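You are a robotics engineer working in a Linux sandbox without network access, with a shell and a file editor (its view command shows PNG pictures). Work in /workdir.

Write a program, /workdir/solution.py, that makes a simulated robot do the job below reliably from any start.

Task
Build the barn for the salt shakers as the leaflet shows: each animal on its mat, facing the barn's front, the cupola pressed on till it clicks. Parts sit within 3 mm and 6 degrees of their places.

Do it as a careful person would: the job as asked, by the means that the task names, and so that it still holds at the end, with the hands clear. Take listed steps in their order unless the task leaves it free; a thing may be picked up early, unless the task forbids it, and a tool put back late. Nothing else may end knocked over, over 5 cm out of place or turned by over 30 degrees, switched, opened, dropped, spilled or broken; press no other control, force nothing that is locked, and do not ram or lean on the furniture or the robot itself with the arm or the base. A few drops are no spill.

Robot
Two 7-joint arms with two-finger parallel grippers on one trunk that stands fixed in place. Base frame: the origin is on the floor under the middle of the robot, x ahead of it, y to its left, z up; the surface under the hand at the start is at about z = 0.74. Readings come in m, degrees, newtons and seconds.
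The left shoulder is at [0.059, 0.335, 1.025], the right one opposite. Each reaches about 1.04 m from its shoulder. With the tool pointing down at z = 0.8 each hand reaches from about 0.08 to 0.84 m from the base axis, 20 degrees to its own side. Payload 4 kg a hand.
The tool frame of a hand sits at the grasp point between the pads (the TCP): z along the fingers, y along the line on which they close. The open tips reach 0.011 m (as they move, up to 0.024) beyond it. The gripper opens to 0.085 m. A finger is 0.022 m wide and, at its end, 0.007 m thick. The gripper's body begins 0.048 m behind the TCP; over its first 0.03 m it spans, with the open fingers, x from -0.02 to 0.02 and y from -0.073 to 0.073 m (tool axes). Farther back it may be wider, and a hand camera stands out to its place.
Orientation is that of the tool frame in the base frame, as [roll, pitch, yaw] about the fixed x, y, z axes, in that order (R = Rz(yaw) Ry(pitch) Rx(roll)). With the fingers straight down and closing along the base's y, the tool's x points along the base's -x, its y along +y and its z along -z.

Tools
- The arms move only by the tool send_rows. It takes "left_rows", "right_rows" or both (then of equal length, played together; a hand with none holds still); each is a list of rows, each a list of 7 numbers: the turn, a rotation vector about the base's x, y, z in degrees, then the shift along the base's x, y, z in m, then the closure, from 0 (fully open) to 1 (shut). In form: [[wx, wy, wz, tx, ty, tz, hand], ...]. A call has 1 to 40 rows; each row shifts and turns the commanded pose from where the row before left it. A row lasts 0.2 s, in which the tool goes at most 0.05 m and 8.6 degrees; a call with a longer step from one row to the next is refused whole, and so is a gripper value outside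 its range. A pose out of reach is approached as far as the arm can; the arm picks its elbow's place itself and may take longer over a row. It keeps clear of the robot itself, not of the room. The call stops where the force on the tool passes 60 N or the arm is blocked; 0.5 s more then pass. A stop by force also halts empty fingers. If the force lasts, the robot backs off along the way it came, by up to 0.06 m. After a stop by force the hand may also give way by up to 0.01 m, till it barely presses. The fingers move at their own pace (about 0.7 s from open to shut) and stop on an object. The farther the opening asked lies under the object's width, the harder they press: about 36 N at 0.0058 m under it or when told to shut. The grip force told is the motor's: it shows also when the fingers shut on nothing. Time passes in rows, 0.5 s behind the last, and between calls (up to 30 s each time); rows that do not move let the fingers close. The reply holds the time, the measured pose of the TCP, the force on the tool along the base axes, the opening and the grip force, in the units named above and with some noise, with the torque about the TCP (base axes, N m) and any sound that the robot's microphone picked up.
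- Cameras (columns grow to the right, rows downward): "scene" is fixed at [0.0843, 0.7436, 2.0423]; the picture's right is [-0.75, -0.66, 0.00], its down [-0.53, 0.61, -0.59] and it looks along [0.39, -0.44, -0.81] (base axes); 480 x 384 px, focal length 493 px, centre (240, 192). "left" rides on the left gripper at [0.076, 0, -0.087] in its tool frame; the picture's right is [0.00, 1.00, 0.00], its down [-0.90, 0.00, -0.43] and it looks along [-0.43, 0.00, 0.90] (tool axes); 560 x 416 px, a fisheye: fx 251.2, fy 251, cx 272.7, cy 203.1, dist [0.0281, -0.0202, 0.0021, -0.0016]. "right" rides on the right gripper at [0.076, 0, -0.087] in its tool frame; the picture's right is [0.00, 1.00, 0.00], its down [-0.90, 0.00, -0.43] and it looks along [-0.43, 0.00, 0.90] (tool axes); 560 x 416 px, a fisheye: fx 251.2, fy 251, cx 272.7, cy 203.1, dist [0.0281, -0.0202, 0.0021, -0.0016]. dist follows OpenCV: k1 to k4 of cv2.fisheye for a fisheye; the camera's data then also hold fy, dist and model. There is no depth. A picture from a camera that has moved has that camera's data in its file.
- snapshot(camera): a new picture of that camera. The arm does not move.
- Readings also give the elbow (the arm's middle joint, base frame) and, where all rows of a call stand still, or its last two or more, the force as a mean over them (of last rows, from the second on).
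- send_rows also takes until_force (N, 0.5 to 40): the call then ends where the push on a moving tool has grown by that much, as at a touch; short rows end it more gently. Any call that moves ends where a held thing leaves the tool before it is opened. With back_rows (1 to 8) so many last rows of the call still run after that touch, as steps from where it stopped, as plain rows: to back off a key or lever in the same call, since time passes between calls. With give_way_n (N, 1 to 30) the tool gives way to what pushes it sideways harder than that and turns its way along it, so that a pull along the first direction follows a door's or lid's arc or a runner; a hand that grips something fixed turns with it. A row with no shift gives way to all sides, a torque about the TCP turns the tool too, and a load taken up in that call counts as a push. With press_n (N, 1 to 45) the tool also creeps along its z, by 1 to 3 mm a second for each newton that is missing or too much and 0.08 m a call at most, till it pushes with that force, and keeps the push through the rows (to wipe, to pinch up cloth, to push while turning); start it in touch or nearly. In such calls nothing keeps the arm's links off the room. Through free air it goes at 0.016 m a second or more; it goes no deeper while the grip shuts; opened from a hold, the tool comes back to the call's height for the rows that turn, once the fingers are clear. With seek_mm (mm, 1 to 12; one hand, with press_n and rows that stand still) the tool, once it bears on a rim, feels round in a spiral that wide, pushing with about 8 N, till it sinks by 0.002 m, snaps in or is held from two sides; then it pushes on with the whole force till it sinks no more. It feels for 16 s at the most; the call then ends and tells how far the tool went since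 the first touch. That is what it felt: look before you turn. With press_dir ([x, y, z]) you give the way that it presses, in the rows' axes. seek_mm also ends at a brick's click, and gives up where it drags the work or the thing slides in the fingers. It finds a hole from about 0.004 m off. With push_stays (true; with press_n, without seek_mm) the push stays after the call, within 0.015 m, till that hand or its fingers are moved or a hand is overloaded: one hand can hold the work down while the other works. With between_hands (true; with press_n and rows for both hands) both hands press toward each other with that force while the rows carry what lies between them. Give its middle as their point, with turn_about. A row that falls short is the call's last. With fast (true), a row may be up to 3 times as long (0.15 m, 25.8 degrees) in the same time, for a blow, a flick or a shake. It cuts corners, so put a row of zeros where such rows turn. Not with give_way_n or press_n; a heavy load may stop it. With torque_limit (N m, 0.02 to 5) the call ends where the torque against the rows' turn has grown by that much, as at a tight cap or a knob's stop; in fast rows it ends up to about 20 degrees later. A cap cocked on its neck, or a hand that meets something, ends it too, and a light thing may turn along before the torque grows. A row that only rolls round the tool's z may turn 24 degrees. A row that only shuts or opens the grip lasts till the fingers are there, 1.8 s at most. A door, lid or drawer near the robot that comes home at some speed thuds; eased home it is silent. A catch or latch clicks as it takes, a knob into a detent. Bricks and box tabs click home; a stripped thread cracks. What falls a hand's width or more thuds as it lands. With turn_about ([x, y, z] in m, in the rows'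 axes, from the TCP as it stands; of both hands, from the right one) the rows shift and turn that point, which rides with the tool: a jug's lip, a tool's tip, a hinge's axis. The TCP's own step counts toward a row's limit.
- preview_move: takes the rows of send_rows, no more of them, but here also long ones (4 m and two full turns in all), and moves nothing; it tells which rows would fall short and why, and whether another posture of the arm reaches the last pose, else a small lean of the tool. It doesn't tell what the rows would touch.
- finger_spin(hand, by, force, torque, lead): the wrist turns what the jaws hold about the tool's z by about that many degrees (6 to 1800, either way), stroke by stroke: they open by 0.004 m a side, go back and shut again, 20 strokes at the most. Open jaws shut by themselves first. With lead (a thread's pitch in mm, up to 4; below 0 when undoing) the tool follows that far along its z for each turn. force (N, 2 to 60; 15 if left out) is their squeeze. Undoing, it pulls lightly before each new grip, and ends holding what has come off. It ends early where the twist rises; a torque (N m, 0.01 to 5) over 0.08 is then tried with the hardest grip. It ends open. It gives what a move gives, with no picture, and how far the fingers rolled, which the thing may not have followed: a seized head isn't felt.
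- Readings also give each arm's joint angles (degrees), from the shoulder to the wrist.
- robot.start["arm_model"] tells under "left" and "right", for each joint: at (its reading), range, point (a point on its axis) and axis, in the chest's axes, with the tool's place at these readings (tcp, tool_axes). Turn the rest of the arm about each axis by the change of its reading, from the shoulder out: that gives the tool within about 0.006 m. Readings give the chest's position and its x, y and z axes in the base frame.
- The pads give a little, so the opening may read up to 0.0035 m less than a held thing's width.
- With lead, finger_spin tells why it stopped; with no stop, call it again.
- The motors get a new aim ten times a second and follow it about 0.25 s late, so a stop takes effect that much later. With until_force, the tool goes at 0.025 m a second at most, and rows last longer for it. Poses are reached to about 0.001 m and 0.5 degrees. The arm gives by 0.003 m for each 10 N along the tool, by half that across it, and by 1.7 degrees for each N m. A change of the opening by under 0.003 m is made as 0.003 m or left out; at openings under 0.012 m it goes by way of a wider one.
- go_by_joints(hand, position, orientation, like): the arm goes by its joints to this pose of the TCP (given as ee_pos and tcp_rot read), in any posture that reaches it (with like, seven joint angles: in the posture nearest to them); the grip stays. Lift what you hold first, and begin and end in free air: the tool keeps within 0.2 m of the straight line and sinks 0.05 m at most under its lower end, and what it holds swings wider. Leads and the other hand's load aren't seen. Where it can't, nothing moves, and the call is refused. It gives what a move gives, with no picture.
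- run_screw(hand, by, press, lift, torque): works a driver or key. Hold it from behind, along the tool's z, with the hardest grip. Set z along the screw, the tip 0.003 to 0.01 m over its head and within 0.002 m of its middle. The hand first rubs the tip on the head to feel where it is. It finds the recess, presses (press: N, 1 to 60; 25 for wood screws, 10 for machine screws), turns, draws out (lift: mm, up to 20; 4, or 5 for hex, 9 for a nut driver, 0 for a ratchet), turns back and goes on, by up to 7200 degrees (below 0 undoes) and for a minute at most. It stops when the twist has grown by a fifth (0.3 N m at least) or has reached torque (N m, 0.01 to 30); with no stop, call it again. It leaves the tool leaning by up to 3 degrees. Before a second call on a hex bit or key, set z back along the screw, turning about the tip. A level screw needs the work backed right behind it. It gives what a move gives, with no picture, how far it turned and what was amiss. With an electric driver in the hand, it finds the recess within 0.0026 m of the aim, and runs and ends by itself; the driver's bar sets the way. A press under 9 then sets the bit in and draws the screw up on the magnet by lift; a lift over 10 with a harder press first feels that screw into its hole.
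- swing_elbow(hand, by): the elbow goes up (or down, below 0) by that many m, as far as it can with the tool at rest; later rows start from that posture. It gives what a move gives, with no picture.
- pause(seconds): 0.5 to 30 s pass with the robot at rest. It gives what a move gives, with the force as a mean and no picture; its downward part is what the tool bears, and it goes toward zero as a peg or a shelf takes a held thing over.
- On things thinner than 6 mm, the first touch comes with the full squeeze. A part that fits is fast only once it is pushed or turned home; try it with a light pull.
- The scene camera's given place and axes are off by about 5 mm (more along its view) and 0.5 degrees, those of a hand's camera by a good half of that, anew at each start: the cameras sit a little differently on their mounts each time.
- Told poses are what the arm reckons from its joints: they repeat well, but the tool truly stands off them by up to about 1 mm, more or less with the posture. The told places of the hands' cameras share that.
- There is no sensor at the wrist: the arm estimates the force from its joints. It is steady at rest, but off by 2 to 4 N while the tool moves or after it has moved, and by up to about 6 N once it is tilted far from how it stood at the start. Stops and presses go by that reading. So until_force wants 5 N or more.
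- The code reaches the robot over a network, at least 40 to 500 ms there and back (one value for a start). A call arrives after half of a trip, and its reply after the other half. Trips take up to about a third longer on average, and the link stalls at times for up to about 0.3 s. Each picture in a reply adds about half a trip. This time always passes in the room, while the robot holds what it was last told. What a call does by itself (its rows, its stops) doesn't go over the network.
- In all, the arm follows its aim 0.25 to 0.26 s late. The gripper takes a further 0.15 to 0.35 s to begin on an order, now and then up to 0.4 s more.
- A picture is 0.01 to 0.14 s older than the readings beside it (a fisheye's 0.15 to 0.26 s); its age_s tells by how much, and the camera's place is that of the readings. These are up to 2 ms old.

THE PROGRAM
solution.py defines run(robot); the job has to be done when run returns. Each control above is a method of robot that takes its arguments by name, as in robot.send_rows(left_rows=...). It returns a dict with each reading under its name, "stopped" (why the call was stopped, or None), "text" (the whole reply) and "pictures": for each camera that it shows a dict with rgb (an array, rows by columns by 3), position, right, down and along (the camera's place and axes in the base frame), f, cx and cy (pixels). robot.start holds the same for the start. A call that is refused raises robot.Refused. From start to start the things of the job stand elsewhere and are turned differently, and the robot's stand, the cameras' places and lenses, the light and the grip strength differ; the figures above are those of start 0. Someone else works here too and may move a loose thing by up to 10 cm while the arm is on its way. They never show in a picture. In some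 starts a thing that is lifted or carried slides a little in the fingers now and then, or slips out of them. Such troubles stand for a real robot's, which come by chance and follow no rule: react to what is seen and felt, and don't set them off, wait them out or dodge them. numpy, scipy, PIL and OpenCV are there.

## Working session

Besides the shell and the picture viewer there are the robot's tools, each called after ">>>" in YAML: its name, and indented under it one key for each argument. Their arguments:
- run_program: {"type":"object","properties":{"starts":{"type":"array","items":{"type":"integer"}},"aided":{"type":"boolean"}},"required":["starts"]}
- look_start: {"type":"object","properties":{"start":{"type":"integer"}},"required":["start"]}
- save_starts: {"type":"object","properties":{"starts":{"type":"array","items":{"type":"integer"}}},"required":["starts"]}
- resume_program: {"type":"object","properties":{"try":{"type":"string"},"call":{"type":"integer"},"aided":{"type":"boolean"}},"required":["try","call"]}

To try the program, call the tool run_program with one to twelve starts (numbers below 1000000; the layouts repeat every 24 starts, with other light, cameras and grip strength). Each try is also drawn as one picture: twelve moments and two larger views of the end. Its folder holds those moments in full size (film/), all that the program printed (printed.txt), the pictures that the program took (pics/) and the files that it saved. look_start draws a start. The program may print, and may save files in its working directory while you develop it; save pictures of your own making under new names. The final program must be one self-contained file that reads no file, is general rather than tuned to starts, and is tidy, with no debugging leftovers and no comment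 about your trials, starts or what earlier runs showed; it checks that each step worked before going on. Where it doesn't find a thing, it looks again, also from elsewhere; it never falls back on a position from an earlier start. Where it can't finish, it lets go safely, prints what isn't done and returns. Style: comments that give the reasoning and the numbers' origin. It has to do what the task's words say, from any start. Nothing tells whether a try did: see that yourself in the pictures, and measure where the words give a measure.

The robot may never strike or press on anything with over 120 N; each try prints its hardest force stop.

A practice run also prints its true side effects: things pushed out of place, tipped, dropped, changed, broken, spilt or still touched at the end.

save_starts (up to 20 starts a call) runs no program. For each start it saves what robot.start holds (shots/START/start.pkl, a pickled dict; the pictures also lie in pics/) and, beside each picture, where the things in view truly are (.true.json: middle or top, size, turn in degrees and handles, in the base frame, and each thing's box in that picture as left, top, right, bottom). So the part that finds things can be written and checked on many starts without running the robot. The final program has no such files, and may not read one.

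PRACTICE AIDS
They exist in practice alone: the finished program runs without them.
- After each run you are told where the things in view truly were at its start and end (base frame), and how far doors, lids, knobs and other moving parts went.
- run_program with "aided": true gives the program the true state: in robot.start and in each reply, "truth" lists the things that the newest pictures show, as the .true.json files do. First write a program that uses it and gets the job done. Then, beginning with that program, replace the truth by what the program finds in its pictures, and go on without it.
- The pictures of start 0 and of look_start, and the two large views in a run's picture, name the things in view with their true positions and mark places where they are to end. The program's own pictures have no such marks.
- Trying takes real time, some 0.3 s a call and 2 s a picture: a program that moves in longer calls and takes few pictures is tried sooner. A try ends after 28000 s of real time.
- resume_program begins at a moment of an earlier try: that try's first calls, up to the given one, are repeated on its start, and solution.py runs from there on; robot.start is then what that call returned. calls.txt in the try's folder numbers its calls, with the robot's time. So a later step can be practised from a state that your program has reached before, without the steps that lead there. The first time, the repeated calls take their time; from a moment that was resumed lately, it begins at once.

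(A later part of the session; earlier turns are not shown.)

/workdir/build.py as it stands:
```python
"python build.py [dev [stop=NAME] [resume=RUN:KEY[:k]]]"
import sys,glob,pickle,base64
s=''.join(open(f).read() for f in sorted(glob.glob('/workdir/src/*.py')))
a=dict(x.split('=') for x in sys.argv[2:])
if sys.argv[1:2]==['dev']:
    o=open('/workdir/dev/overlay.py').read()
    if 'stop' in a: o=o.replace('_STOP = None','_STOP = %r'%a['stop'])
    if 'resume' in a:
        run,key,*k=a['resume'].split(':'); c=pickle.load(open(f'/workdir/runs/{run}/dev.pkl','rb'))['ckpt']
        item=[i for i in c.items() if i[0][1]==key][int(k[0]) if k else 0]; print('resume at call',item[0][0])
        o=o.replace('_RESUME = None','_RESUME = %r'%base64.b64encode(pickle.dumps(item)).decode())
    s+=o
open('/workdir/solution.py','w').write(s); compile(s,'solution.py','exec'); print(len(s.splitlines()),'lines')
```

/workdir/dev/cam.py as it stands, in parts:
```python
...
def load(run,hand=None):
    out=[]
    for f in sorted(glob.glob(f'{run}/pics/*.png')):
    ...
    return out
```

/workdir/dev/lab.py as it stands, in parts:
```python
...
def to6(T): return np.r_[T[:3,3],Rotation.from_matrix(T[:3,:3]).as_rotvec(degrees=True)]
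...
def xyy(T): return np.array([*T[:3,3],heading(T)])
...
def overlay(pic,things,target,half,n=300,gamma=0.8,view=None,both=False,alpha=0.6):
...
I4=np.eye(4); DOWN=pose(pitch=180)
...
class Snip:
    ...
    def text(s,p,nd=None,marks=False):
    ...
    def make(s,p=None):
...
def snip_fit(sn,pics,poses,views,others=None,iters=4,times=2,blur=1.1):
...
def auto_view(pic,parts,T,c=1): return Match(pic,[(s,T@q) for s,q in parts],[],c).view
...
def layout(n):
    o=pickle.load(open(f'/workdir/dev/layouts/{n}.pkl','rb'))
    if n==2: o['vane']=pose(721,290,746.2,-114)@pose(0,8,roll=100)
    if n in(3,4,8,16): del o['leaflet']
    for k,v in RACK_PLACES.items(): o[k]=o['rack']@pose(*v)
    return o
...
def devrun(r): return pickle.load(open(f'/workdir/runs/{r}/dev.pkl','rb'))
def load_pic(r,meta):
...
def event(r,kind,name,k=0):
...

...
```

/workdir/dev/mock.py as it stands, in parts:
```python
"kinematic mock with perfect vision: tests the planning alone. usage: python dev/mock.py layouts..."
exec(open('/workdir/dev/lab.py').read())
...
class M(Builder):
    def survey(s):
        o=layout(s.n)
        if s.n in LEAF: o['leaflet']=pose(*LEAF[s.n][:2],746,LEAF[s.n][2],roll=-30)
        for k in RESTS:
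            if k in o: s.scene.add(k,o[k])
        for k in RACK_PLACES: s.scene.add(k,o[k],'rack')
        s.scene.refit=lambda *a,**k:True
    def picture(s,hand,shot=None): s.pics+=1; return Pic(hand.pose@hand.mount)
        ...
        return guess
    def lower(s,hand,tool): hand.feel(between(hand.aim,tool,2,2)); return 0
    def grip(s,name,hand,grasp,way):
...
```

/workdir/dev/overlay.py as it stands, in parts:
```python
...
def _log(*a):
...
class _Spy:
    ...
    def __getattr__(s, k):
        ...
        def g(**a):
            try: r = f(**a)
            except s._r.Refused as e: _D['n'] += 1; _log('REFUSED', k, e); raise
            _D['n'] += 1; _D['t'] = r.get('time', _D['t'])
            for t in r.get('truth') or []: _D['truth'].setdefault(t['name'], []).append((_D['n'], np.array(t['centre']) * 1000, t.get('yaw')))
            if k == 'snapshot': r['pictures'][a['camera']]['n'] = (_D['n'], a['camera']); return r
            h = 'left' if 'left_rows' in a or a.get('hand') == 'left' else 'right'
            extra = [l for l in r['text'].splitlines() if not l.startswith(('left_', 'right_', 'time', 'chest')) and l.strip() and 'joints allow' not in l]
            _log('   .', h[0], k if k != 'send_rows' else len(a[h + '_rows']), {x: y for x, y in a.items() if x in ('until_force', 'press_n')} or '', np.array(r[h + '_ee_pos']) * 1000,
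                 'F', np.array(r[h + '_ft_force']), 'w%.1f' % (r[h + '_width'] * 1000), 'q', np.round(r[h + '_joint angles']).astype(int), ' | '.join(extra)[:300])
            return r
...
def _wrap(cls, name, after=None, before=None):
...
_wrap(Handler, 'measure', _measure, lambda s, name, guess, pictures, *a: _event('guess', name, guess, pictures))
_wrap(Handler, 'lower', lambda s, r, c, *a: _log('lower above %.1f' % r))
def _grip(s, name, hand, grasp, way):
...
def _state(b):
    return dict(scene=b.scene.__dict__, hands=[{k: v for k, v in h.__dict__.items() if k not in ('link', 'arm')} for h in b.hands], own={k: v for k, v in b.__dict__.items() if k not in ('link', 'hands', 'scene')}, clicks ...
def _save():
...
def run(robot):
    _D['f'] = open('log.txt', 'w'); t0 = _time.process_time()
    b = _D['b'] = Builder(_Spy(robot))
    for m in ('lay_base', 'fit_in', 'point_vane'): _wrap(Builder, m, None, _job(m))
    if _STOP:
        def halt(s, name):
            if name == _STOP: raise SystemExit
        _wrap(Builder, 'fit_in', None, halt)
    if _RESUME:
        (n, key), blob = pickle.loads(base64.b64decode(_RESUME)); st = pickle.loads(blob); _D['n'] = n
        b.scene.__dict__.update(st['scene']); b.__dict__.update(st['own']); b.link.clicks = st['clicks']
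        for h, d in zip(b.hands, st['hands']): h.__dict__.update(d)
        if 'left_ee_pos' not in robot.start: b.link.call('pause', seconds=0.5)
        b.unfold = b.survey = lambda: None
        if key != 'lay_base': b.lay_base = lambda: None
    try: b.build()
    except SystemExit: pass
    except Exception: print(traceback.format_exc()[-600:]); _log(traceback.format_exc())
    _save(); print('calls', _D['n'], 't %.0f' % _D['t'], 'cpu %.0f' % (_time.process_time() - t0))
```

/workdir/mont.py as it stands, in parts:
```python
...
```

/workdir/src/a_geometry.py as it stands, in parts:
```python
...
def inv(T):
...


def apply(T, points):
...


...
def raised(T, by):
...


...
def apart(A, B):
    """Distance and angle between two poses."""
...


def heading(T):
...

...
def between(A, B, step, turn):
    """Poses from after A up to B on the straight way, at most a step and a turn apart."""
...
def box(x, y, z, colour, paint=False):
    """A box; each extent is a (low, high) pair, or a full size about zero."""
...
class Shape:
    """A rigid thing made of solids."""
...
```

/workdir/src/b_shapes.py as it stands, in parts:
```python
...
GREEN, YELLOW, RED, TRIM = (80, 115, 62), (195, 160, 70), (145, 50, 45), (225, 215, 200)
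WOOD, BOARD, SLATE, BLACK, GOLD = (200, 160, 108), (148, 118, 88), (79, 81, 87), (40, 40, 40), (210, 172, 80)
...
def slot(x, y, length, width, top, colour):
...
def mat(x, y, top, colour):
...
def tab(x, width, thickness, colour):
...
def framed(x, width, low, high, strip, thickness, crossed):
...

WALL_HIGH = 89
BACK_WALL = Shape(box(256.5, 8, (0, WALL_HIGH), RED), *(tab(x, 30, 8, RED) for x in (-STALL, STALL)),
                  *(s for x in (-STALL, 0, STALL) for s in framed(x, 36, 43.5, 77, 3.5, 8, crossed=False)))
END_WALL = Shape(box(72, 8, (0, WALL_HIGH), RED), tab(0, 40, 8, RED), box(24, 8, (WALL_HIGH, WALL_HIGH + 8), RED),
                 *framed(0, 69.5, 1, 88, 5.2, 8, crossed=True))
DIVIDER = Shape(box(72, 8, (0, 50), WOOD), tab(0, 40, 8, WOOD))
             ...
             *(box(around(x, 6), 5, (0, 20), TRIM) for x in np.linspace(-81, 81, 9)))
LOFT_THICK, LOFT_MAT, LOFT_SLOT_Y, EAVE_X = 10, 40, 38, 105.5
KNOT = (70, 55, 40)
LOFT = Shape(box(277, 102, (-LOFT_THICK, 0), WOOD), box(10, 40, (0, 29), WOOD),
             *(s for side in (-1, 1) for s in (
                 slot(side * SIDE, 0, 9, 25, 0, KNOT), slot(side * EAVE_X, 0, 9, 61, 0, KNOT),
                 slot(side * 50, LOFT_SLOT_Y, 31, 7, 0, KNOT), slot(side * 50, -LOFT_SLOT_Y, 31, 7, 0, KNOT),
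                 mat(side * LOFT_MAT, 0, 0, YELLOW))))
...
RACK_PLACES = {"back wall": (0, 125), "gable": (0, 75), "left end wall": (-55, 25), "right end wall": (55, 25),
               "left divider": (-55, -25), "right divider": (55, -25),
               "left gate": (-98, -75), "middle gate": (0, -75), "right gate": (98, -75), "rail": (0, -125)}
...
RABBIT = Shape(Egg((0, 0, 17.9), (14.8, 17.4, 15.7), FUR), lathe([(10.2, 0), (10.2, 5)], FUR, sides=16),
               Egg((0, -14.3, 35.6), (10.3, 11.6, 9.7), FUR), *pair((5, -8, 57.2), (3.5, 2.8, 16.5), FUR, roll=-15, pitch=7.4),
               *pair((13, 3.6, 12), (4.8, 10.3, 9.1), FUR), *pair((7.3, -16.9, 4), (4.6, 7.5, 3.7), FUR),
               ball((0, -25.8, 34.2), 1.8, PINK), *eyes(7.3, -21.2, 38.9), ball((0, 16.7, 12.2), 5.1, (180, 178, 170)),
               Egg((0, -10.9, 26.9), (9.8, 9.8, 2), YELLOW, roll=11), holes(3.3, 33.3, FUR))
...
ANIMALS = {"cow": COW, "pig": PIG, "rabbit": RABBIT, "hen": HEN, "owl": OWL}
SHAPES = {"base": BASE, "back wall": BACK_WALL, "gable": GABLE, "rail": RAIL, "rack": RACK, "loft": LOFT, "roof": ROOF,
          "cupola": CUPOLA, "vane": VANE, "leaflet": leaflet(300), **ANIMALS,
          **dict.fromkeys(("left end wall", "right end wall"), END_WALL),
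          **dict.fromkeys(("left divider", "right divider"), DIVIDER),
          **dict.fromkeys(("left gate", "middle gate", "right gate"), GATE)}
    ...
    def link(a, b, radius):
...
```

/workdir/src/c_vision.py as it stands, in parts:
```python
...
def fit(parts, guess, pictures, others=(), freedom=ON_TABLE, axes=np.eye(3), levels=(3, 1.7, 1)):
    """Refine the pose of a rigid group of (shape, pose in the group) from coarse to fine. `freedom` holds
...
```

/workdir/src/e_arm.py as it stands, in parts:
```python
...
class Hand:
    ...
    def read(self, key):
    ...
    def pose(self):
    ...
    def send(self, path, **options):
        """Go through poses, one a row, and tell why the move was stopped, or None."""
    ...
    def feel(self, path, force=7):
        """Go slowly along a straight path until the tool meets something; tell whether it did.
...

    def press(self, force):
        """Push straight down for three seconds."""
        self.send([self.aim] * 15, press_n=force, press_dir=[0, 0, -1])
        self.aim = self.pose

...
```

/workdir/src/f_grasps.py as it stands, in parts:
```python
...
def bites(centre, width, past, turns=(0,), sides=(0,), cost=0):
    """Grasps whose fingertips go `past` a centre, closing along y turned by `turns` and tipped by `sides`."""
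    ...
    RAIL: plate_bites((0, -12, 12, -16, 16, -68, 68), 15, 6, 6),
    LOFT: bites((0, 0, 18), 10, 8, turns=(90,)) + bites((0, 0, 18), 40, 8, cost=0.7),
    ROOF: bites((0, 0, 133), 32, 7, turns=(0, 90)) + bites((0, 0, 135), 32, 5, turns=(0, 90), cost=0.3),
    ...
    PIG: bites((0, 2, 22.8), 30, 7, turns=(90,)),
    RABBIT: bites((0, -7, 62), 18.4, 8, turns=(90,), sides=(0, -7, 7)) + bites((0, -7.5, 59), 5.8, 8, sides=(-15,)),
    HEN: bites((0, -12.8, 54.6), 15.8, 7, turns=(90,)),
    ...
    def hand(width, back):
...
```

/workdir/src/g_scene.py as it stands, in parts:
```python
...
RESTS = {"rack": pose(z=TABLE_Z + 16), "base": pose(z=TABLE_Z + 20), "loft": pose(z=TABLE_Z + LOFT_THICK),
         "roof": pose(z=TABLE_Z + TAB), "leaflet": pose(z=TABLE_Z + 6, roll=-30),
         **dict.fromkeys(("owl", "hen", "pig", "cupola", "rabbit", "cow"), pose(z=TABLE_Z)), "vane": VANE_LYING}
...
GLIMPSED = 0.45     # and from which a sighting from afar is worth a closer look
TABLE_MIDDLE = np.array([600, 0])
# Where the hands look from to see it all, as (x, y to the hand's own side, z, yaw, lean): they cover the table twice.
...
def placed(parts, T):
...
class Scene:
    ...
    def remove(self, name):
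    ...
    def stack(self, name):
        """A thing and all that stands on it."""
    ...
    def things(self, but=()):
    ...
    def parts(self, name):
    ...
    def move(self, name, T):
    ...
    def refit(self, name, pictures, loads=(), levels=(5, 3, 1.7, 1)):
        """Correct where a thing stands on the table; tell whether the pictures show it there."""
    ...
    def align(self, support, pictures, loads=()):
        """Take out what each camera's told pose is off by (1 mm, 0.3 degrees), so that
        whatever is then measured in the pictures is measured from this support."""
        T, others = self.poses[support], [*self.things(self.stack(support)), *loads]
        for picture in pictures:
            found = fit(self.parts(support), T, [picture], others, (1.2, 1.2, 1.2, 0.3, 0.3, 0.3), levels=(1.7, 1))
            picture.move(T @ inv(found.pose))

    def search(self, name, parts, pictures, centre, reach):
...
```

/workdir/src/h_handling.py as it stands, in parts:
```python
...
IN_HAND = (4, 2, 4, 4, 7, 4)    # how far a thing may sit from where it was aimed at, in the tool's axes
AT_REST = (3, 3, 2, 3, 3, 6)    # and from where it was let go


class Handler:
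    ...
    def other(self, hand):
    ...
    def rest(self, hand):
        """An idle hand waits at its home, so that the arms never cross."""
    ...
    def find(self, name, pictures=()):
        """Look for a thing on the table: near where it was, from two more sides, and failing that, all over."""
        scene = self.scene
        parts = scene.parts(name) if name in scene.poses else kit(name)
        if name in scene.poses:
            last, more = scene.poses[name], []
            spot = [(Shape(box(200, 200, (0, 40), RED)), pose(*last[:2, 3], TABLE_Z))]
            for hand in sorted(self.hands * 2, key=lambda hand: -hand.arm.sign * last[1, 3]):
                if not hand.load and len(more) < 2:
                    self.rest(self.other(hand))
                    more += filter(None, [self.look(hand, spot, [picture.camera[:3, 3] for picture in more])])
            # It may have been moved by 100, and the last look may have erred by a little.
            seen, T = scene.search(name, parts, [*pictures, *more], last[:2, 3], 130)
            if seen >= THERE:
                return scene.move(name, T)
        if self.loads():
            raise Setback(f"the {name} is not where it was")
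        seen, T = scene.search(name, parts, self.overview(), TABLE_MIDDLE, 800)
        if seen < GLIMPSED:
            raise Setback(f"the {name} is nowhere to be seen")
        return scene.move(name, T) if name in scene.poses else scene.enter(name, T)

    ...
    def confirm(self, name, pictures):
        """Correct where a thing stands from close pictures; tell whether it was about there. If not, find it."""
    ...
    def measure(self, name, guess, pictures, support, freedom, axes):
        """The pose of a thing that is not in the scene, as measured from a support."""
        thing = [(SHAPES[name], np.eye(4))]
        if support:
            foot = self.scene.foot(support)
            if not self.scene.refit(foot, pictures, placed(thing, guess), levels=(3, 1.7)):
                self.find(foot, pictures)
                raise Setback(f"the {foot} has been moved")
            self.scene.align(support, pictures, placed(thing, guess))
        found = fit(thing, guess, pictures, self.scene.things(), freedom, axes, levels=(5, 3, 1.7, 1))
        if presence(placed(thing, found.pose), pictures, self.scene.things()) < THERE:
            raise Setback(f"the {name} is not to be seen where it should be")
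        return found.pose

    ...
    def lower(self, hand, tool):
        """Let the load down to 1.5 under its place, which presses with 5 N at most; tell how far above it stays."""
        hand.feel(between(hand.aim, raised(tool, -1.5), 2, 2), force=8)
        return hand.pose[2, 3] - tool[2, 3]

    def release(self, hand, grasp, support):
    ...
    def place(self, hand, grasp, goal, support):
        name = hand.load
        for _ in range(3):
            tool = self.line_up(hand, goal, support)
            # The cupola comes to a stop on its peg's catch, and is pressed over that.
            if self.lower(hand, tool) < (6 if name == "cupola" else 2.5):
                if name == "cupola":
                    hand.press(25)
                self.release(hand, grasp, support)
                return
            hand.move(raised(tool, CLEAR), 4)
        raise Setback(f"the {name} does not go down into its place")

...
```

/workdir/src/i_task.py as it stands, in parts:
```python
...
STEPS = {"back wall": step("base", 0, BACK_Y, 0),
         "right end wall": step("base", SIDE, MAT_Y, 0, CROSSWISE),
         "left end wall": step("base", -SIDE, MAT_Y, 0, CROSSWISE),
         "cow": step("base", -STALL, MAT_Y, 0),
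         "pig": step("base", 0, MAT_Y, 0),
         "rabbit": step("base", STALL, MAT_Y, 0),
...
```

View /workdir/v/a.png

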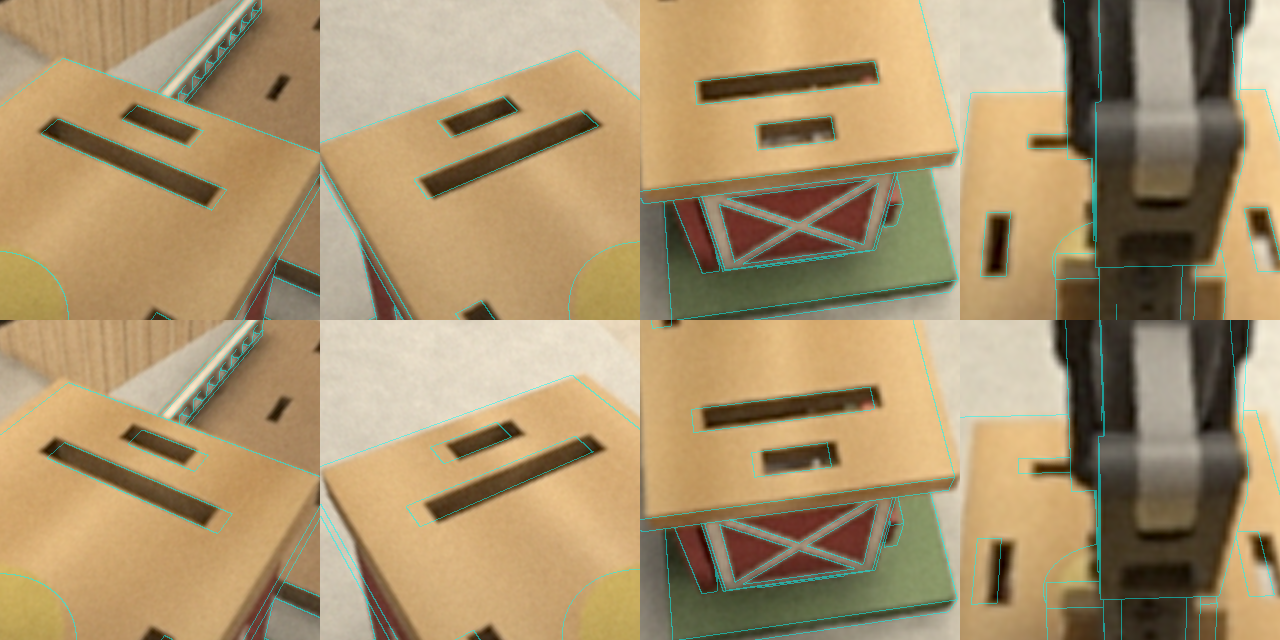

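```bash
cd /workdir; cat > t.py <<'E'
exec(open('dev/lab.py').read())
for r,k in (('011_start4',0),('011_start4',1),('011_start4',2),('011_start0',0),('011_start0',1),('011_start0',2),('011_start15',0)):
    e,sc,P=event(r,'guess','loft',k); g=e['T']; th=[(LOFT,I4)]
    B=sc.poses['base']
    print(r,k,'guess rel',to6(inv(B)@g))
    sc.refit('base',P,placed(th,g),levels=(3,1.7)); B=sc.poses['base']; print('  base',xyy(B))
    for p in P:
        f=fit(sc.parts('base'),B,[p],[*sc.things(sc.stack('base')),*placed(th,g)],(1.2,1.2,1.2,.3,.3,.3),levels=(1.7,1))
        print('  align',p.n,to6(inv(B)@f.pose),'%.2f'%f.score,f.count,f.doubt)
    for Q in ([P[0]],[P[1]],P):
        f=fit(th,g,Q,sc.things(),(3,3,3,3,3,3),levels=(5,3,1.7,1)); print('  fit',len(Q),to6(inv(g)@f.pose),'%.2f'%f.score,f.count,f.doubt)
E
python t.py
```

```text
011_start4 0 guess rel [  0.47   4.71 114.53  -0.35  -0.1  179.97]
  base [591.83 -56.16 759.66 -80.05]
  align (354, 'right') [-0.36 -0.64 -0.49  0.04 -0.01  0.16] 0.70 5933 [0.19 0.24 0.58 0.18 0.17 0.07]
  align (353, 'left') [ 0.27  0.04 -0.04 -0.02  0.03 -0.02] 0.91 3279 [0.53 0.37 0.97 0.2  0.23 0.22]
  fit 1 [-0.5   0.46  1.23  0.05  0.2  -0.12] 0.84 18898 [0.06 0.12 0.08 0.07 0.14 0.04]
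  fit 1 [-1.61 -0.44  1.13  0.15 -0.15 -0.19] 0.81 7420 [0.21 0.5  0.58 0.32 0.6  0.14]
  fit 2 [-1.12  0.29  1.35 -0.01 -0.15 -0.25] 0.82 26378 [0.05 0.08 0.08 0.05 0.14 0.04]
011_start4 1 guess rel [  0.07   3.73 114.18  -0.31   0.55 179.64]
  base [591.29 -56.19 759.66 -80.11]
  align (361, 'right') [-0.59 -1.04 -0.9   0.51 -0.02 -0.1 ] 0.66 5663 [0.18 0.33 0.71 0.2  0.17 0.1 ]
  align (360, 'left') [ 0.25 -0.14  0.45  0.15  0.08 -0.  ] 0.87 3260 [0.54 0.39 1.   0.21 0.24 0.22]
  fit 1 [0.61 1.21 0.18 0.13 0.41 0.16] 0.84 18858 [0.06 0.12 0.08 0.07 0.15 0.04]
  fit 1 [-0.51  0.27 -0.25  0.21  0.13  0.07] 0.81 7411 [0.21 0.51 0.6  0.34 0.63 0.14]
  fit 2 [0.1  1.06 0.25 0.   0.11 0.01] 0.82 26333 [0.05 0.09 0.08 0.06 0.15 0.04]
011_start4 2 guess rel [   0.45    4.46  114.62    0.03    0.09 -179.93]
  base [591.19 -56.54 759.66 -79.95]
  align (368, 'right') [-0.18  2.68  0.18  0.4  -0.01 -0.08] 0.54 7176 [0.24 0.6  0.93 0.25 0.16 0.11]
  align (367, 'left') [-0.16 -0.39  1.21  0.05  0.36 -0.03] 0.72 3171 [0.58 0.44 1.06 0.21 0.25 0.24]
  fit 1 [ 1.05  4.92 -1.12  0.42 -0.2  -0.26] 0.78 18825 [0.06 0.12 0.08 0.07 0.15 0.04]
  fit 1 [ 0.14  3.94 -0.87  0.13 -0.53 -0.32] 0.79 7394 [0.21 0.51 0.59 0.33 0.6  0.14]
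  fit 2 [ 0.44  4.73 -0.99  0.42 -0.54 -0.41] 0.77 26327 [0.06 0.09 0.08 0.05 0.15 0.04]
011_start0 0 guess rel [  0.21   4.45 114.57   0.07   0.03  -0.03]
  base [590.67  36.07 759.21 -79.72]
  align (315, 'right') [ 0.14  0.05 -0.21  0.14  0.12 -0.01] 0.80 14776 [0.09 0.15 0.29 0.14 0.16 0.06]
  align (314, 'left') [ 0.15 -0.29 -0.3  -0.17  0.01  0.09] 0.83 3879 [0.36 0.38 0.91 0.24 0.24 0.16]
  fit 1 [-0.26 -0.01  1.58  0.04 -0.05 -0.09] 0.75 22567 [0.07 0.12 0.06 0.06 0.1  0.04]
  fit 1 [ 0.18 -0.67  0.84 -0.48  0.1  -0.04] 0.84 6759 [0.35 0.36 0.67 0.48 0.55 0.24]
  fit 2 [-0.19 -0.07  1.63  0.01 -0.01 -0.06] 0.77 29391 [0.06 0.11 0.06 0.05 0.09 0.04]
011_start0 1 guess rel [ -0.34   4.01 114.39  -0.07  -0.1   -0.11]
  base [590.44  35.88 759.21 -79.69]
  align (322, 'right') [ 0.31 -0.3   0.91  0.5   0.18 -0.28] 0.73 15289 [0.12 0.17 0.35 0.16 0.17 0.07]
  align (321, 'left') [-0.17 -0.01 -0.56 -0.2  -0.02  0.16] 0.82 3869 [0.36 0.39 0.93 0.24 0.25 0.16]
  fit 1 [ 0.47 -0.2  -0.08  0.15  0.07  0.04] 0.74 22583 [0.07 0.12 0.06 0.06 0.1  0.04]
  fit 1 [ 0.69 -0.77 -0.82 -0.21  0.09  0.14] 0.85 6711 [0.36 0.35 0.68 0.47 0.56 0.23]
  fit 2 [ 0.52 -0.25 -0.05  0.12  0.1   0.06] 0.77 29360 [0.06 0.11 0.06 0.05 0.1  0.04]
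011_start0 2 guess rel [ -0.67   4.64 100.43  -0.26  -0.     0.15]
  base [590.65  35.92 759.21 -79.42]
  align (328, 'right') [-1.37  0.8  -0.57 -0.14  0.05  0.31] 0.57 8575 [0.17 0.4  0.65 0.26 0.26 0.09]
  align (327, 'left') [-0.65  0.28 -0.7  -0.13 -0.05  0.08] 0.75 3447 [0.42 0.52 1.04 0.27 0.27 0.19]
  fit 1 [ 1.29 -0.72  1.01  0.57  0.02 -0.04] 0.79 14609 [0.13 0.2  0.16 0.15 0.19 0.1 ]
  fit 1 [ 1.46 -1.58  0.36 -0.18 -0.07  0.04] 0.88 7600 [0.33 0.26 0.63 0.37 0.49 0.2 ]
  fit 2 [ 1.34 -0.94  1.24  0.42  0.07 -0.02] 0.82 22272 [0.1  0.14 0.12 0.1  0.17 0.07]
011_start15 0 guess rel [ -0.11   4.11 115.2    0.63   0.   179.87]
  base [560.17 -45.07 760.   -83.8 ]
  align (271, 'right') [-0.41 -0.16 -0.67 -0.28 -0.04 -0.16] 0.73 6292 [0.17 0.24 0.56 0.17 0.15 0.07]
  align (270, 'left') [ 0.44 -0.47 -0.33  0.04 -0.15 -0.05] 0.91 3383 [0.53 0.37 0.97 0.2  0.23 0.22]
  fit 1 [ 0.17 -0.42  0.96  0.17  0.04  0.11] 0.81 19291 [0.06 0.11 0.08 0.07 0.14 0.04]
  fit 1 [-0.96  0.31  1.19 -0.02 -0.05 -0.01] 0.81 7436 [0.21 0.45 0.57 0.33 0.6  0.14]
  fit 2 [-0.43 -0.35  0.96  0.29 -0.27  0.04] 0.80 26686 [0.05 0.09 0.08 0.05 0.14 0.04]
```

```bash
cd /workdir; cat >> dev/lab.py <<'E'
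def run_fit(src,names,runs,kinds=('measure',),maxpics=16,rounds=2,iters=2,freedom=(2,2,2,1.5,1.5,1.5),pick=None):
    "refit a shape's parameters on the pictures of measure events"
    sn=Snip(src); pics=[];poses=[];others=[]
    for r in runs:
        for e in devrun(r)['events']:
            if e['kind'] in kinds and e['name'] in names and (pick is None or pick(e)):
                sc=Scene(); sc.poses,sc.supports=e['poses'],e['supports']
                for m in e['pics']: pics.append(load_pic(r,m)); poses.append(e['T']); others.append(sc.things([e['name']]))
    idx=np.linspace(0,len(pics)-1,min(maxpics,len(pics))).round().astype(int); pics,poses,others=([a[i] for i in idx] for a in (pics,poses,others))
    for _ in range(rounds):
        poses=[fit(sn.make(),T,[p],o,freedom=freedom,levels=(3,1.7,1)).pose for p,T,o in zip(pics,poses,others)]
        views=[auto_view(p,sn.make(),T) for p,T in zip(pics,poses)]
        sd=snip_fit(sn,pics,poses,views,others=others,iters=iters,times=1)
    print(sn.text(sn.p,1)); print(sd)
    return sn,pics,poses,others
E
cat > t.py <<'E'
exec(open('dev/lab.py').read())
R=['011_start15','011_start0','011_start4','011_start7']
if sys.argv[1]=='1':
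  run_fit('''H=«90|1»; PARTS=[(Shape(box(72,8,(0,H),RED),tab(0,«40|1»,8,RED),box(«24|1»,8,(H,99),RED),*framed(0,«69.5|1»,«1|1»,«89|1»,«5.2|1»,8,True)),I4)]''',('left end wall','right end wall'),R,maxpics=12)
else:
  run_fit('''T=«10|1»; PARTS=[(Shape(box(276,102,(-T,0),WOOD),box(10,«40|1»,(0,40-T),WOOD),*(s for side in (-1,1) for s in (slot(side*«124.7|1»,«0|.5»,«9|1»,«25|1»,0,KNOT),slot(side*«105.5|1»,0,«9|1»,«61|1»,0,KNOT),*(slot(side*«50|1»,k*«38|1»,«31|1»,«7|1»,0,KNOT) for k in (-1,1)),mat(side*«40|1»,«0|1»,0,YELLOW)))),I4)]''',('loft',),R,kinds=('measure','refit'),maxpics=10)
E
(python t.py 1 > v/o1 2>&1 &  python t.py 2 > v/o2 2>&1; wait); cat v/o1 v/o2
```

```text
0 score 0.873 max step 0.50
1 score 0.873 max step 0.30
0 score 0.877 max step 0.32
1 score 0.876 max step 0.29
H=90.1; PARTS=[(Shape(box(72,8,(0,H),RED),tab(0,39.6,8,RED),box(24.3,8,(H,99),RED),*framed(0,69.6,1,88.9,5.5,8,True)),I4)]
[0.17 0.5  0.5  0.08 0.09 0.08 0.06]
0 score 0.776 max step 1.39
1 score 0.781 max step 1.17
0 score 0.783 max step 1.04
1 score 0.785 max step 0.77
T=11.3; PARTS=[(Shape(box(276,102,(-T,0),WOOD),box(10,39.6,(0,40-T),WOOD),*(s for side in (-1,1) for s in (slot(side*124.7,0.1,9.1,25.2,0,KNOT),slot(side*105.3,0,9.1,60.9,0,KNOT),*(slot(side*50.1,k*38.1,31.2,6.9,0,KNOT) for k in (-1,1)),mat(side*40.2,0.1,0,YELLOW)))),I4)]
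[0.11 0.33 0.07 0.09 0.12 0.19 0.04 0.06 0.13 0.09 0.04 0.14 0.06 0.09 0.11]
```

```bash
cd /workdir; cat > dev/ed.py <<'E'
def sub(f,a,b):
    f='/workdir/'+f; s=open(f).read(); assert s.count(a)==1,(f,a[:60],s.count(a)); open(f,'w').write(s.replace(a,b))
E
python - <<'E'
exec(open('dev/ed.py').read())
sub('src/b_shapes.py','WALL_HIGH = 89\nBACK_WALL = Shape(box(256.5, 8, (0, WALL_HIGH), RED)','WALL_HIGH = 90\nBACK_WALL = Shape(box(257, 8, (0, 89), RED)')
sub('src/b_shapes.py','WALL_HIGH + 8), RED),\n                 *framed(0, 69.5, 1, 88, 5.2,','WALL_HIGH + 9), RED),\n                 *framed(0, 69.6, 1, 89, 5.5,')
sub('src/b_shapes.py','= 10, 40, 38, 105.5','= 12, 40, 38, 105.3')
sub('src/b_shapes.py','box(277, 102, (-LOFT_THICK, 0), WOOD), box(10, 40, (0, 29), WOOD)','box(276, 102, (-LOFT_THICK, 0), WOOD), box(10, 40, (0, 28), WOOD)')
sub('src/f_grasps.py','LOFT: bites((0, 0, 18), 10, 8, turns=(90,)) + bites((0, 0, 18), 40, 8, cost=0.7)','LOFT: bites((0, 0, 16), 10, 8, turns=(90,)) + bites((0, 0, 16), 40, 8, cost=0.7)')
sub('dev/lab.py',"    for k,v in RACK_PLACES.items(): o[k]","    o['loft'][2,3]=740+LOFT_THICK\n    for k,v in RACK_PLACES.items(): o[k]")
E
cat > t.py <<'E'
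exec(open('dev/lab.py').read())
ims=[]
for r in ('011_start4','011_start15'):
  row=[]
  for k in (0,1):
    e,sc,P=event(r,'measure','rabbit',k)
    th=sc.things()+[(RABBIT,e['T'])]
    for p in P: row.append(overlay(p,th,apply(e['T'],(0,0,35)),55,320,alpha=.5,gamma=.6))
  ims.append(np.hstack(row))
cv2.imwrite('v/a.png',np.vstack(ims))
E
python t.py; grep -A28 "===== rabbit" runs/011_start4/log.txt | cut -c1-150
```

```text
 220  595.6 ===== rabbit
 221  601.6    . l 22  [ 369.2  490.3 1111.3] F [ 0.6 -1.   0.6] w85.2 q [-51   6 -26  89   2  86  55] 
 222  605.4    . r 15  [ 482.6 -372.5  888.1] F [ 0.3 -0.2  0. ] w38.4 q [  4  29   8 100   1  56 -45] 
 223  605.4 refit rabbit True p0.69 moved [ 2.2  2.   0.  -0.8] at [ 479.  -387.1  740.  -139.2]
 223  605.4 GRIP rabbit right tip [ 1.  -7.  54.1] w 18.4 lean 7 open 38 margin 7.9
 224  607.4    . r 4  [ 483.  -375.3  888.2] F [ 0.6  0.1 -0.2] w38.4 q [  3  29   9 100   1  56 -45] 
 225  611.2    . r 15 {'until_force': 7} [ 475.7 -380.5  818.5] F [-1.1 -0.4 -2. ] w38.4 q [  2  35   8 105   0  44 -45] 
 226  612.8    . r 1  [ 475.8 -380.4  818.7] F [-0.3 -0.1 -1.7] w19.6 q [  2  35   8 105   0  44 -45] 
 227  614.4    . r 4  [ 475.8 -380.6  834.4] F [ 0.7  0.  -2.9] w19.6 q [  2  34   9 105   1  47 -45] 
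 228  619.8    . r 23  [ 602.6 -136.7  959.5] F [-1.  -0.9 -3. ] w19.6 q [ 20  41  -6  63  10  77 -17] 
 229  624.9    . r 22 {'until_force': 7} [ 602.9 -137.   854.4] F [ 1.9 -0.2 -2.6] w19.6 q [ 21  47  -5  72  11  63 -19] 
 230  630.6    . l 22  [529.9  18.5 873.9] F [ 2.  -1.2  1.4] w85.2 q [-18  61 -56  87   3  45 106] 
 231  632.2    . l 4  [530.3  18.  872.5] F [ 1.9 -1.2  1.6] w85.2 q [-18  62 -56  87   3  45 107] 
 233  632.2 refit base True p0.79 moved [-0.2  0.1 -0.   0.2] at [591.6 -55.5 759.7 -79.9]
 233  632.2 measure rabbit views [233, 232] p0.61 shift [ 3.  -0.8  0.8  0.1 -1.7 -0.1] rel [ 3.8 -1.  16.7  0.2 -1.5 -0.3]
 234  635.8    . r 6  [ 604.  -136.   851.5] F [-0.1 -0.3 -1.1] w19.6 q [ 19  47  -6  72  10  62 -18] 
 235  638.4    . r 9 {'until_force': 8} [ 604.  -136.   838.3] F [-2.  -0.6 -0.2] w19.6 q [ 19  48  -6  73  10  60 -18] 
 235  638.4 lower above 0.5
 236  640.2    . r 1  [ 604.  -135.9  836.4] F [ 0.2 -0.2 -2. ] w25.2 q [ 19  48  -6  73  10  60 -18] 
 237  643.2    . r 11  [ 602.8 -129.4  906.8] F [-0.5  1.4 -2.5] w25.2 q [ 20  44  -6  68  10  70 -17] 
 240  649.6    . l 22  [ 370.9  489.8 1110.2] F [ 1.  -0.7 -0.4] w85.2 q [-51   6 -27  89   2  86  55] 
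 240  649.6 refit base True p0.83 moved [ 0.2 -0.1  0.  -0. ] at [591.6 -55.8 759.7 -80. ]
 240  649.6 measure rabbit views [239, 238] p0.67 shift [ 1.5  0.  -0.4 -0.4  0.1  2.2] rel [ 1.8  0.2  0.1 -0.4  0.4  2.3]
 240  649.6 ===== right divider
 241  655.0    . r 18  [ 369.9 -490.2 1110.6] F [ 0.  -0.7 -0.7] w85.2 q [-27   5   1  90   0  86  58] 
 242  660.4    . l 23  [572.2 246.4 882.2] F [ 2.2 -1.1  0.8] w27.6 q [ -6  36 -11  91 -11  50 -98] 
 243  660.4 refit rack True p0.83 moved [ 0.2 -0.1  0.  -0. ] at [592.1 269.3 756.  -77.8]
 243  660.4 GRIP right divider left tip [-12.4   0.   35.2] w 8 lean 15 open 28 margin 8.0
 244  662.6    . l 4  [572.2 246.4 882.2] F [ 1.8 -1.   0.7] w27.6 q [ -6  36 -11  91 -11  50 -98] 
```

View /workdir/v/a.png

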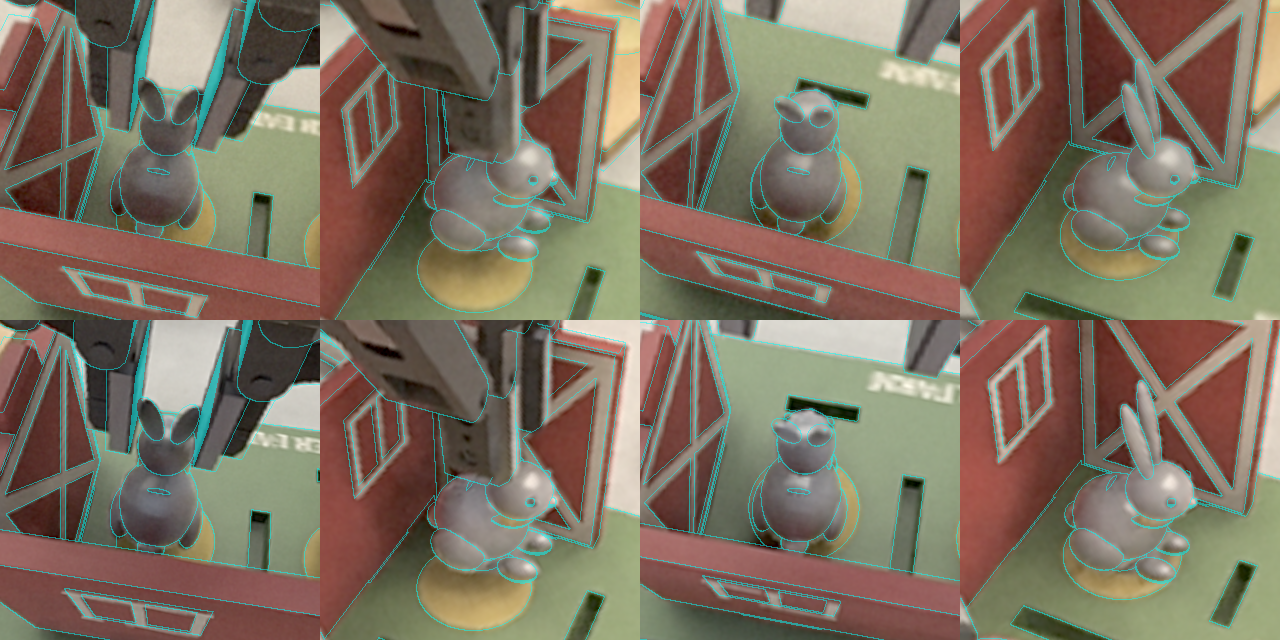

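```bash
cd /workdir; python - <<'E'
exec(open('dev/ed.py').read())
sub('src/f_grasps.py','RABBIT: bites((0, -7, 62), 18.4, 8, turns=(90,), sides=(0, -7, 7)) + bites((0, -7.5, 59), 5.8, 8, sides=(-15,)),',
 'RABBIT: bites((0, -5.7, 66), 19.6, 7, turns=(90,)) + bites((0, -7.5, 59), 5.8, 8, sides=(-15,), cost=0.5),')
sub('src/g_scene.py','''        """Take out what each camera's told pose is off by (1 mm, 0.3 degrees), so that
        whatever is then measured in the pictures is measured from this support."""
        T, others = self.poses[support], [*self.things(self.stack(support)), *loads]
        for picture in pictures:
            found = fit(self.parts(support), T, [picture], others, (1.2, 1.2, 1.2, 0.3, 0.3, 0.3), levels=(1.7, 1))
            picture.move(T @ inv(found.pose))
''','''        """Take out what each camera's told pose is off by, so that whatever
        is then measured in the pictures is measured from this support."""
        others = [*self.things(self.stack(support)), *loads]
        for picture in pictures:
            camera = picture.camera
            parts = placed(self.parts(support), inv(camera) @ self.poses[support])
            picture.move(camera @ inv(fit(parts, camera, [picture], others, CAMERA_ERROR, levels=(1.7, 1)).pose))
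''')
sub('src/g_scene.py','TABLE_MIDDLE =','CAMERA_ERROR = (0.6, 0.6, 0.6, 0.15, 0.15, 0.15)       # the arm\'s 1 mm at most, and what calibrating leaves\nTABLE_MIDDLE =')
sub('src/h_handling.py','''        thing = [(SHAPES[name], np.eye(4))]
        if support:
''','''        thing = [(SHAPES[name], np.eye(4))]
        # The thing comes first: it hides part of its support, and its edges must not be taken for the support's.
        guess = fit(thing, guess, pictures, self.scene.things(), freedom, axes, levels=(5, 3, 1.7)).pose
        if support:
''')
sub('src/h_handling.py','freedom, axes, levels=(5, 3, 1.7, 1))','freedom, axes, levels=(1.7, 1))')
E
cat > t.py <<'E'
exec(open('dev/lab.py').read())
class H(Handler):
    def __init__(s,sc): s.scene=sc
    def find(s,*a): pass
out=[]
for r in sys.argv[1:]:
    E=devrun(r)['events']
    for i,e in enumerate(E):
        if e['kind']=='guess' and e['name'] in STEPS and e['name']!='vane':
            res=[]
            for ce in ((1.2,.3),(.6,.15),(.01,.01)):
                CAMERA_ERROR=(ce[0],)*3+(ce[1],)*3
                sc=Scene(); sc.poses,sc.supports=dict(e['poses']),dict(e['supports']); P=[load_pic(r,m) for m in e['pics']]; C=[p.camera for p in P]
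                held=bool(e['loads']); ax=e['pics'][0][2][:3,:3] if held else np.eye(3)
                try: T=H(sc).measure(e['name'],e['T'],P,'base',IN_HAND if held else AT_REST,ax)
                except Setback as x: print(r,e['name'],x); break
                G=min((sc.poses['base']@pl for pl in STEPS[e['name']].places+[STEPS[e['name']].places[0]@pose(yaw=180)]),key=lambda G:apart(G,T)[1])
                res.append((to6(inv(G)@T),[to6(inv(c)@p.camera) for c,p in zip(C,P)],to6(inv(e['T'])@T)))
            else: out.append((r,e['name'],held,res))
pickle.dump(out,open('v/ev_%s.pkl'%sys.argv[1],'wb'))
E
time (python t.py 011_start15 011_start0 > v/o1 2>&1 &  python t.py 011_start4 011_start7 > v/o2 2>&1; wait); cat v/o1 v/o2
cat > t2.py <<'E'
import pickle,numpy as np
np.set_printoptions(precision=2,suppress=True,linewidth=200)
O=sum((pickle.load(open(f'v/ev_011_start{n}.pkl','rb')) for n in (15,4)),[])
pl=[o for o in O if not o[2] and any(k in o[1] for k in('wall','gate','divider'))]
for v in range(3):
    a=np.array([o[3][v][0] for o in pl]); print(v,len(a),'rest rms',np.sqrt((a**2).mean(0)),'max',abs(a).max(0))
    c=np.array([x for o in O for x in o[3][v][1]]); print('   cam rms',np.sqrt((c**2).mean(0)),'max',abs(c).max(0))
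for o in O:
    if o[1]=='loft': print(o[0],o[2],*[x[0] for x in o[3]])
E
python t2.py
```

```text
011_start4 cow the base has been moved
011_start4 owl the base has been moved
0 32 rest rms [0.47 0.61 0.58 0.59 0.19 0.31] max [1.29 1.17 1.59 1.44 0.4  1.11]
   cam rms [0.58 0.54 0.82 0.11 0.13 0.11] max [1.96 1.49 2.01 0.4  0.4  0.33]
1 32 rest rms [0.48 0.66 0.56 0.59 0.2  0.3 ] max [1.32 1.4  1.58 1.44 0.43 1.  ]
   cam rms [0.4  0.36 0.67 0.07 0.08 0.07] max [1.37 1.15 1.66 0.27 0.31 0.28]
2 32 rest rms [0.67 0.82 0.91 0.72 0.21 0.31] max [1.48 1.53 1.88 1.41 0.56 1.1 ]
   cam rms [0.   0.   0.   0.01 0.01 0.  ] max [0.   0.01 0.01 0.02 0.02 0.01]
011_start15 True [-0.54  1.05 14.92 -0.21 -0.54 -0.34] [-0.55  0.93 14.67 -0.05 -0.5  -0.38] [-0.38  0.86 14.33  0.13 -0.59 -0.47]
011_start15 True [-0.27  0.26 13.74  0.12 -0.12  0.07] [-0.22  0.23 13.33  0.18 -0.11  0.05] [-0.19  0.03 12.93  0.33 -0.18 -0.  ]
011_start15 True [ 0.49 -0.14 13.1   0.2  -0.1   0.11] [ 0.54 -0.1  12.74  0.22 -0.1   0.05] [ 0.59 -0.28 12.41  0.31 -0.16 -0.03]
011_start0 True [-1.23 -0.41 14.96 -0.06 -0.07 -0.05] [-1.08 -0.46 14.79  0.01 -0.   -0.03] [-1.01 -0.48 14.45  0.02  0.05  0.01]
011_start0 True [-0.01  0.07 12.22 -0.26  0.04  0.17] [-0.07 -0.2  12.52 -0.08  0.01  0.17] [ 0.13 -0.52 12.81 -0.03  0.01  0.05]
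011_start0 False [ 1.83 -1.15  1.04  0.05 -0.18 -0.1 ] [ 1.05 -0.75  1.02  0.07 -0.05  0.09] [ 0.91 -0.9   0.92  0.03  0.07  0.11]
011_start0 True [ 4.88  2.87 20.14  0.08  0.04 -1.03] [ 5.01  2.47 19.94  0.06  0.04 -0.97] [ 4.97  2.35 19.91  0.06  0.   -0.98]
011_start4 True [-1.24  0.33 14.25 -0.11  0.28 -0.44] [-1.27  0.37 14.07 -0.13  0.27 -0.42] [-1.29  0.6  14.02 -0.2   0.16 -0.36]
011_start4 True [ 0.4   0.55 13.36  0.62  0.61 -0.26] [ 0.21  0.84 12.79  0.38  0.54 -0.26] [ 0.11  1.42 12.56  0.28  0.38 -0.34]
011_start4 True [ 0.58  4.44 11.83  0.44 -0.32 -0.01] [ 0.45  4.   11.73  0.28 -0.39  0.06] [ 0.37  3.76 11.68  0.3  -0.47  0.06]
011_start7 True [-0.64 -0.4  14.48  0.34  0.13 -0.61] [-0.64 -0.42 14.45  0.38  0.13 -0.61] [-0.65 -0.45 14.41  0.44  0.14 -0.62]
011_start7 True [-1.1   0.06 13.45 -0.04  0.   -0.15] [-1.1   0.05 13.43 -0.03  0.01 -0.15] [-1.1   0.01 13.39  0.05  0.02 -0.15]
011_start7 True [-0.85  0.04 12.88 -0.08  0.01 -0.17] [-0.85  0.01 12.84 -0.04  0.02 -0.18] [-0.86 -0.03 12.8   0.03  0.02 -0.19]
real	1m59.269s
user	3m49.480s
sys	0m1.671s
```

```bash
cd /workdir; python - <<'E'
exec(open('dev/ed.py').read())
sub('src/h_handling.py','''        """Let the load down to 1.5 under its place, which presses with 5 N at most; tell how far above it stays."""
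        hand.feel(between(hand.aim, raised(tool, -1.5), 2, 2), force=8)
        return hand.pose[2, 3] - tool[2, 3]
''','''        """Let the load down into its place; tell whether it got there. The arm gives by 0.3 mm for each
        newton, so aiming 1.5 too deep seats a tab with 5 N. An animal would only be pushed askew by that."""
        name = hand.load
        hand.feel(between(hand.aim, raised(tool, -0.5 if name in ANIMALS else -1.5), 2, 2), force=8)
        if name == "cupola":
            return hand.pose[2, 3] - tool[2, 3] < 7 and self.click_on(hand)
        if hand.pose[2, 3] - tool[2, 3] > SEATED and name not in ANIMALS:
            hand.press(12, seek_mm=3)
        return hand.pose[2, 3] - tool[2, 3] < SEATED

    def click_on(self, hand):
        """Press the cupola over its peg's catch, no harder than it takes."""
        clicks = self.link.clicks
        for force in (18, 28, 40):
            hand.press(force)
            if self.link.clicks > clicks:
                return True
        return False
''')
sub('src/h_handling.py','''            # The cupola comes to a stop on its peg's catch, and is pressed over that.
            if self.lower(hand, tool) < (6 if name == "cupola" else 2.5):
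                if name == "cupola":
                    hand.press(25)
''','''            if self.lower(hand, tool):
''')
sub('src/h_handling.py','''AT_REST = (3, 3, 2, 3, 3, 6)    # and from where it was let go
''','''AT_REST = (3, 3, 2, 3, 3, 6)    # and from where it was let go
SEATED = 2.5                    # a part that stops higher than this over its place stands on something
''')
sub('src/e_arm.py','''    def press(self, force):
        """Push straight down for three seconds."""
        self.send([self.aim] * 15, press_n=force, press_dir=[0, 0, -1])
''','''    def press(self, force, **options):
        """Push straight down for three seconds."""
        self.send([self.aim] * 15, press_n=force, press_dir=[0, 0, -1], **options)
''')
sub('src/h_handling.py','''        self.rest(self.other(hand))
        self.scene.remove(name)
        try:
''','''        self.rest(self.other(hand))
        if not support:
            self.scene.move(name, pose(*guess[:2, 3], yaw=heading(guess)) @ RESTS[name])
            self.confirm(name, pictures)
            return
        self.scene.remove(name)
        try:
''')
sub('dev/overlay.py',"_wrap(Handler, 'lower', lambda s, r, c, *a: _log('lower above %.1f' % r))","_wrap(Handler, 'lower', lambda s, r, c, h, tool: _log('lower', r, 'above %.1f' % (h.pose - tool)[2, 3]))")
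sub('dev/overlay.py',"if x in ('until_force', 'press_n')","if x in ('until_force', 'press_n', 'seek_mm')")
sub('dev/overlay.py',"        if key != 'lay_base': b.lay_base = lambda: None\n","""        if key != 'lay_base': b.lay_base = lambda: None
        old_fit_in = b.fit_in; todo = list(STEPS)[list(STEPS).index(key):] if key in STEPS else [] if key == 'point_vane' else list(STEPS)
        b.fit_in = lambda name: old_fit_in(name) if name in todo else None
        if b.scene.poses['loft'][2, 3] < 751: b.scene.poses['loft'][2, 3] = 752
""")
sub('dev/mock.py','hand.feel(between(hand.aim,tool,2,2)); return 0','hand.feel(between(hand.aim,tool,2,2)); return True')
sub('dev/mock.py','s.scene.refit=lambda *a,**k:True','s.scene.refit=lambda *a,**k:True')
E
python build.py dev resume=011_start15:loft; tail -3 runs/011_start15/calls.txt; sed -n 257,260p runs/011_start15/calls.txt
```

```text
resume at call 258
1917 lines
287 751.3 s send_rows
288 753.8 s send_rows
289 756.0 s send_rows
257 688.8 s snapshot
258 693.9 s send_rows
259 700.1 s send_rows
260 701.5 s send_rows
```

>>> resume_program:
  try: "011_start15"
  call: 258
  aided: true

```text
start 15: the program ran to its end; ended at 694 s after 0 calls; force stops 0; side effects: none; picture: runs/012_start15/film.png
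truly, at the start (base frame, m): barn base middle [0.56, -0.045, 0.75], turned -84.0 degrees; back wall middle [0.662, 0.27, 0.796], turned -96.0 degrees; end wall middle [0.568, 0.335, 0.8], turned -96.0 degrees; end wall middle [0.557, 0.225, 0.8], turned -96.0 degrees; stall divider middle [0.519, 0.34, 0.776], turned -96.0 degrees; stall divider middle [0.507, 0.231, 0.776], turned -96.0 degrees; stall gate middle [0.473, 0.388, 0.765], turned -96.0 degrees; stall gate middle [0.463, 0.291, 0.765], turned -96.0 degrees; stall gate middle [0.453, 0.193, 0.765], turned -96.0 degrees; barn gable middle [0.612, 0.275, 0.805], turned -96.0 degrees; loft rail middle [0.413, 0.296, 0.762], turned -96.0 degrees; loft floor middle [0.49, -0.392, 0.76], turned 87.0 degrees; barn roof middle [0.707, -0.353, 0.819], turned 77.0 degrees; weather vane middle [0.712, -0.127, 0.745], turned -17.0 degrees; farm cow shaker middle [0.38, -0.107, 0.77], turned 61.0 degrees; farm pig shaker middle [0.445, 0.085, 0.759], turned 6.0 degrees
truly, at the end (base frame, m): barn base middle [0.56, -0.045, 0.75], turned -84.0 degrees; back wall middle [0.606, -0.041, 0.8], turned -84.0 degrees; end wall middle [0.552, 0.079, 0.804], turned 6.0 degrees; end wall middle [0.578, -0.169, 0.804], turned 6.0 degrees; stall divider middle [0.56, -0.003, 0.78], turned -174.0 degrees; stall divider middle [0.57, -0.086, 0.78], turned -173.0 degrees; stall gate middle [0.513, 0.034, 0.769], turned -84.0 degrees; stall gate middle [0.521, -0.049, 0.769], turned -84.0 degrees; stall gate middle [0.53, -0.131, 0.769], turned -84.0 degrees; barn gable middle [0.612, 0.275, 0.805], turned -96.0 degrees; loft rail middle [0.413, 0.296, 0.762], turned -96.0 degrees; loft floor middle [0.49, -0.392, 0.76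], turned 87.0 degrees; barn roof middle [0.707, -0.353, 0.819], turned 77.0 degrees; weather vane middle [0.718, -0.129, 0.745], turned 6.0 degrees; farm cow shaker middle [0.551, 0.037, 0.79], turned -84.0 degrees; farm pig shaker middle [0.561, -0.046, 0.779], turned -84.0 degrees
in build
    job()
    ~~~^^
  File "solution.py", line 1912, in <lambda>
    b.fit_in = lambda name: old_fit_in(name) if name in todo else None
                            ~~~~~~~~~~^^^^^^
  File "solution.py", line 1852, in new
    c = before(self, *a, **k) if before else None
        ~~~~~~^^^^^^^^^^^^^^^
  File "solution.py", line 1891, in before
    if (_D['n'], key) not in _D['ckpt']: _D['ckpt'][_D['n'], key] = pickle.dumps(_state(s))
                                                                    ~~~~~~~~~~~~^^^^^^^^^^^
AttributeError: Can't get local object 'run.<locals>.<lambda>'

calls 258 t 0 cpu 0
```

```bash
cd /workdir; python - <<'E'
exec(open('dev/ed.py').read())
sub('dev/overlay.py',"if k not in ('link', 'hands', 'scene')}","if k not in ('link', 'hands', 'scene') and not callable(v)}")
E
python build.py dev resume=011_start15:loft
```

```text
resume at call 258
1917 lines
```

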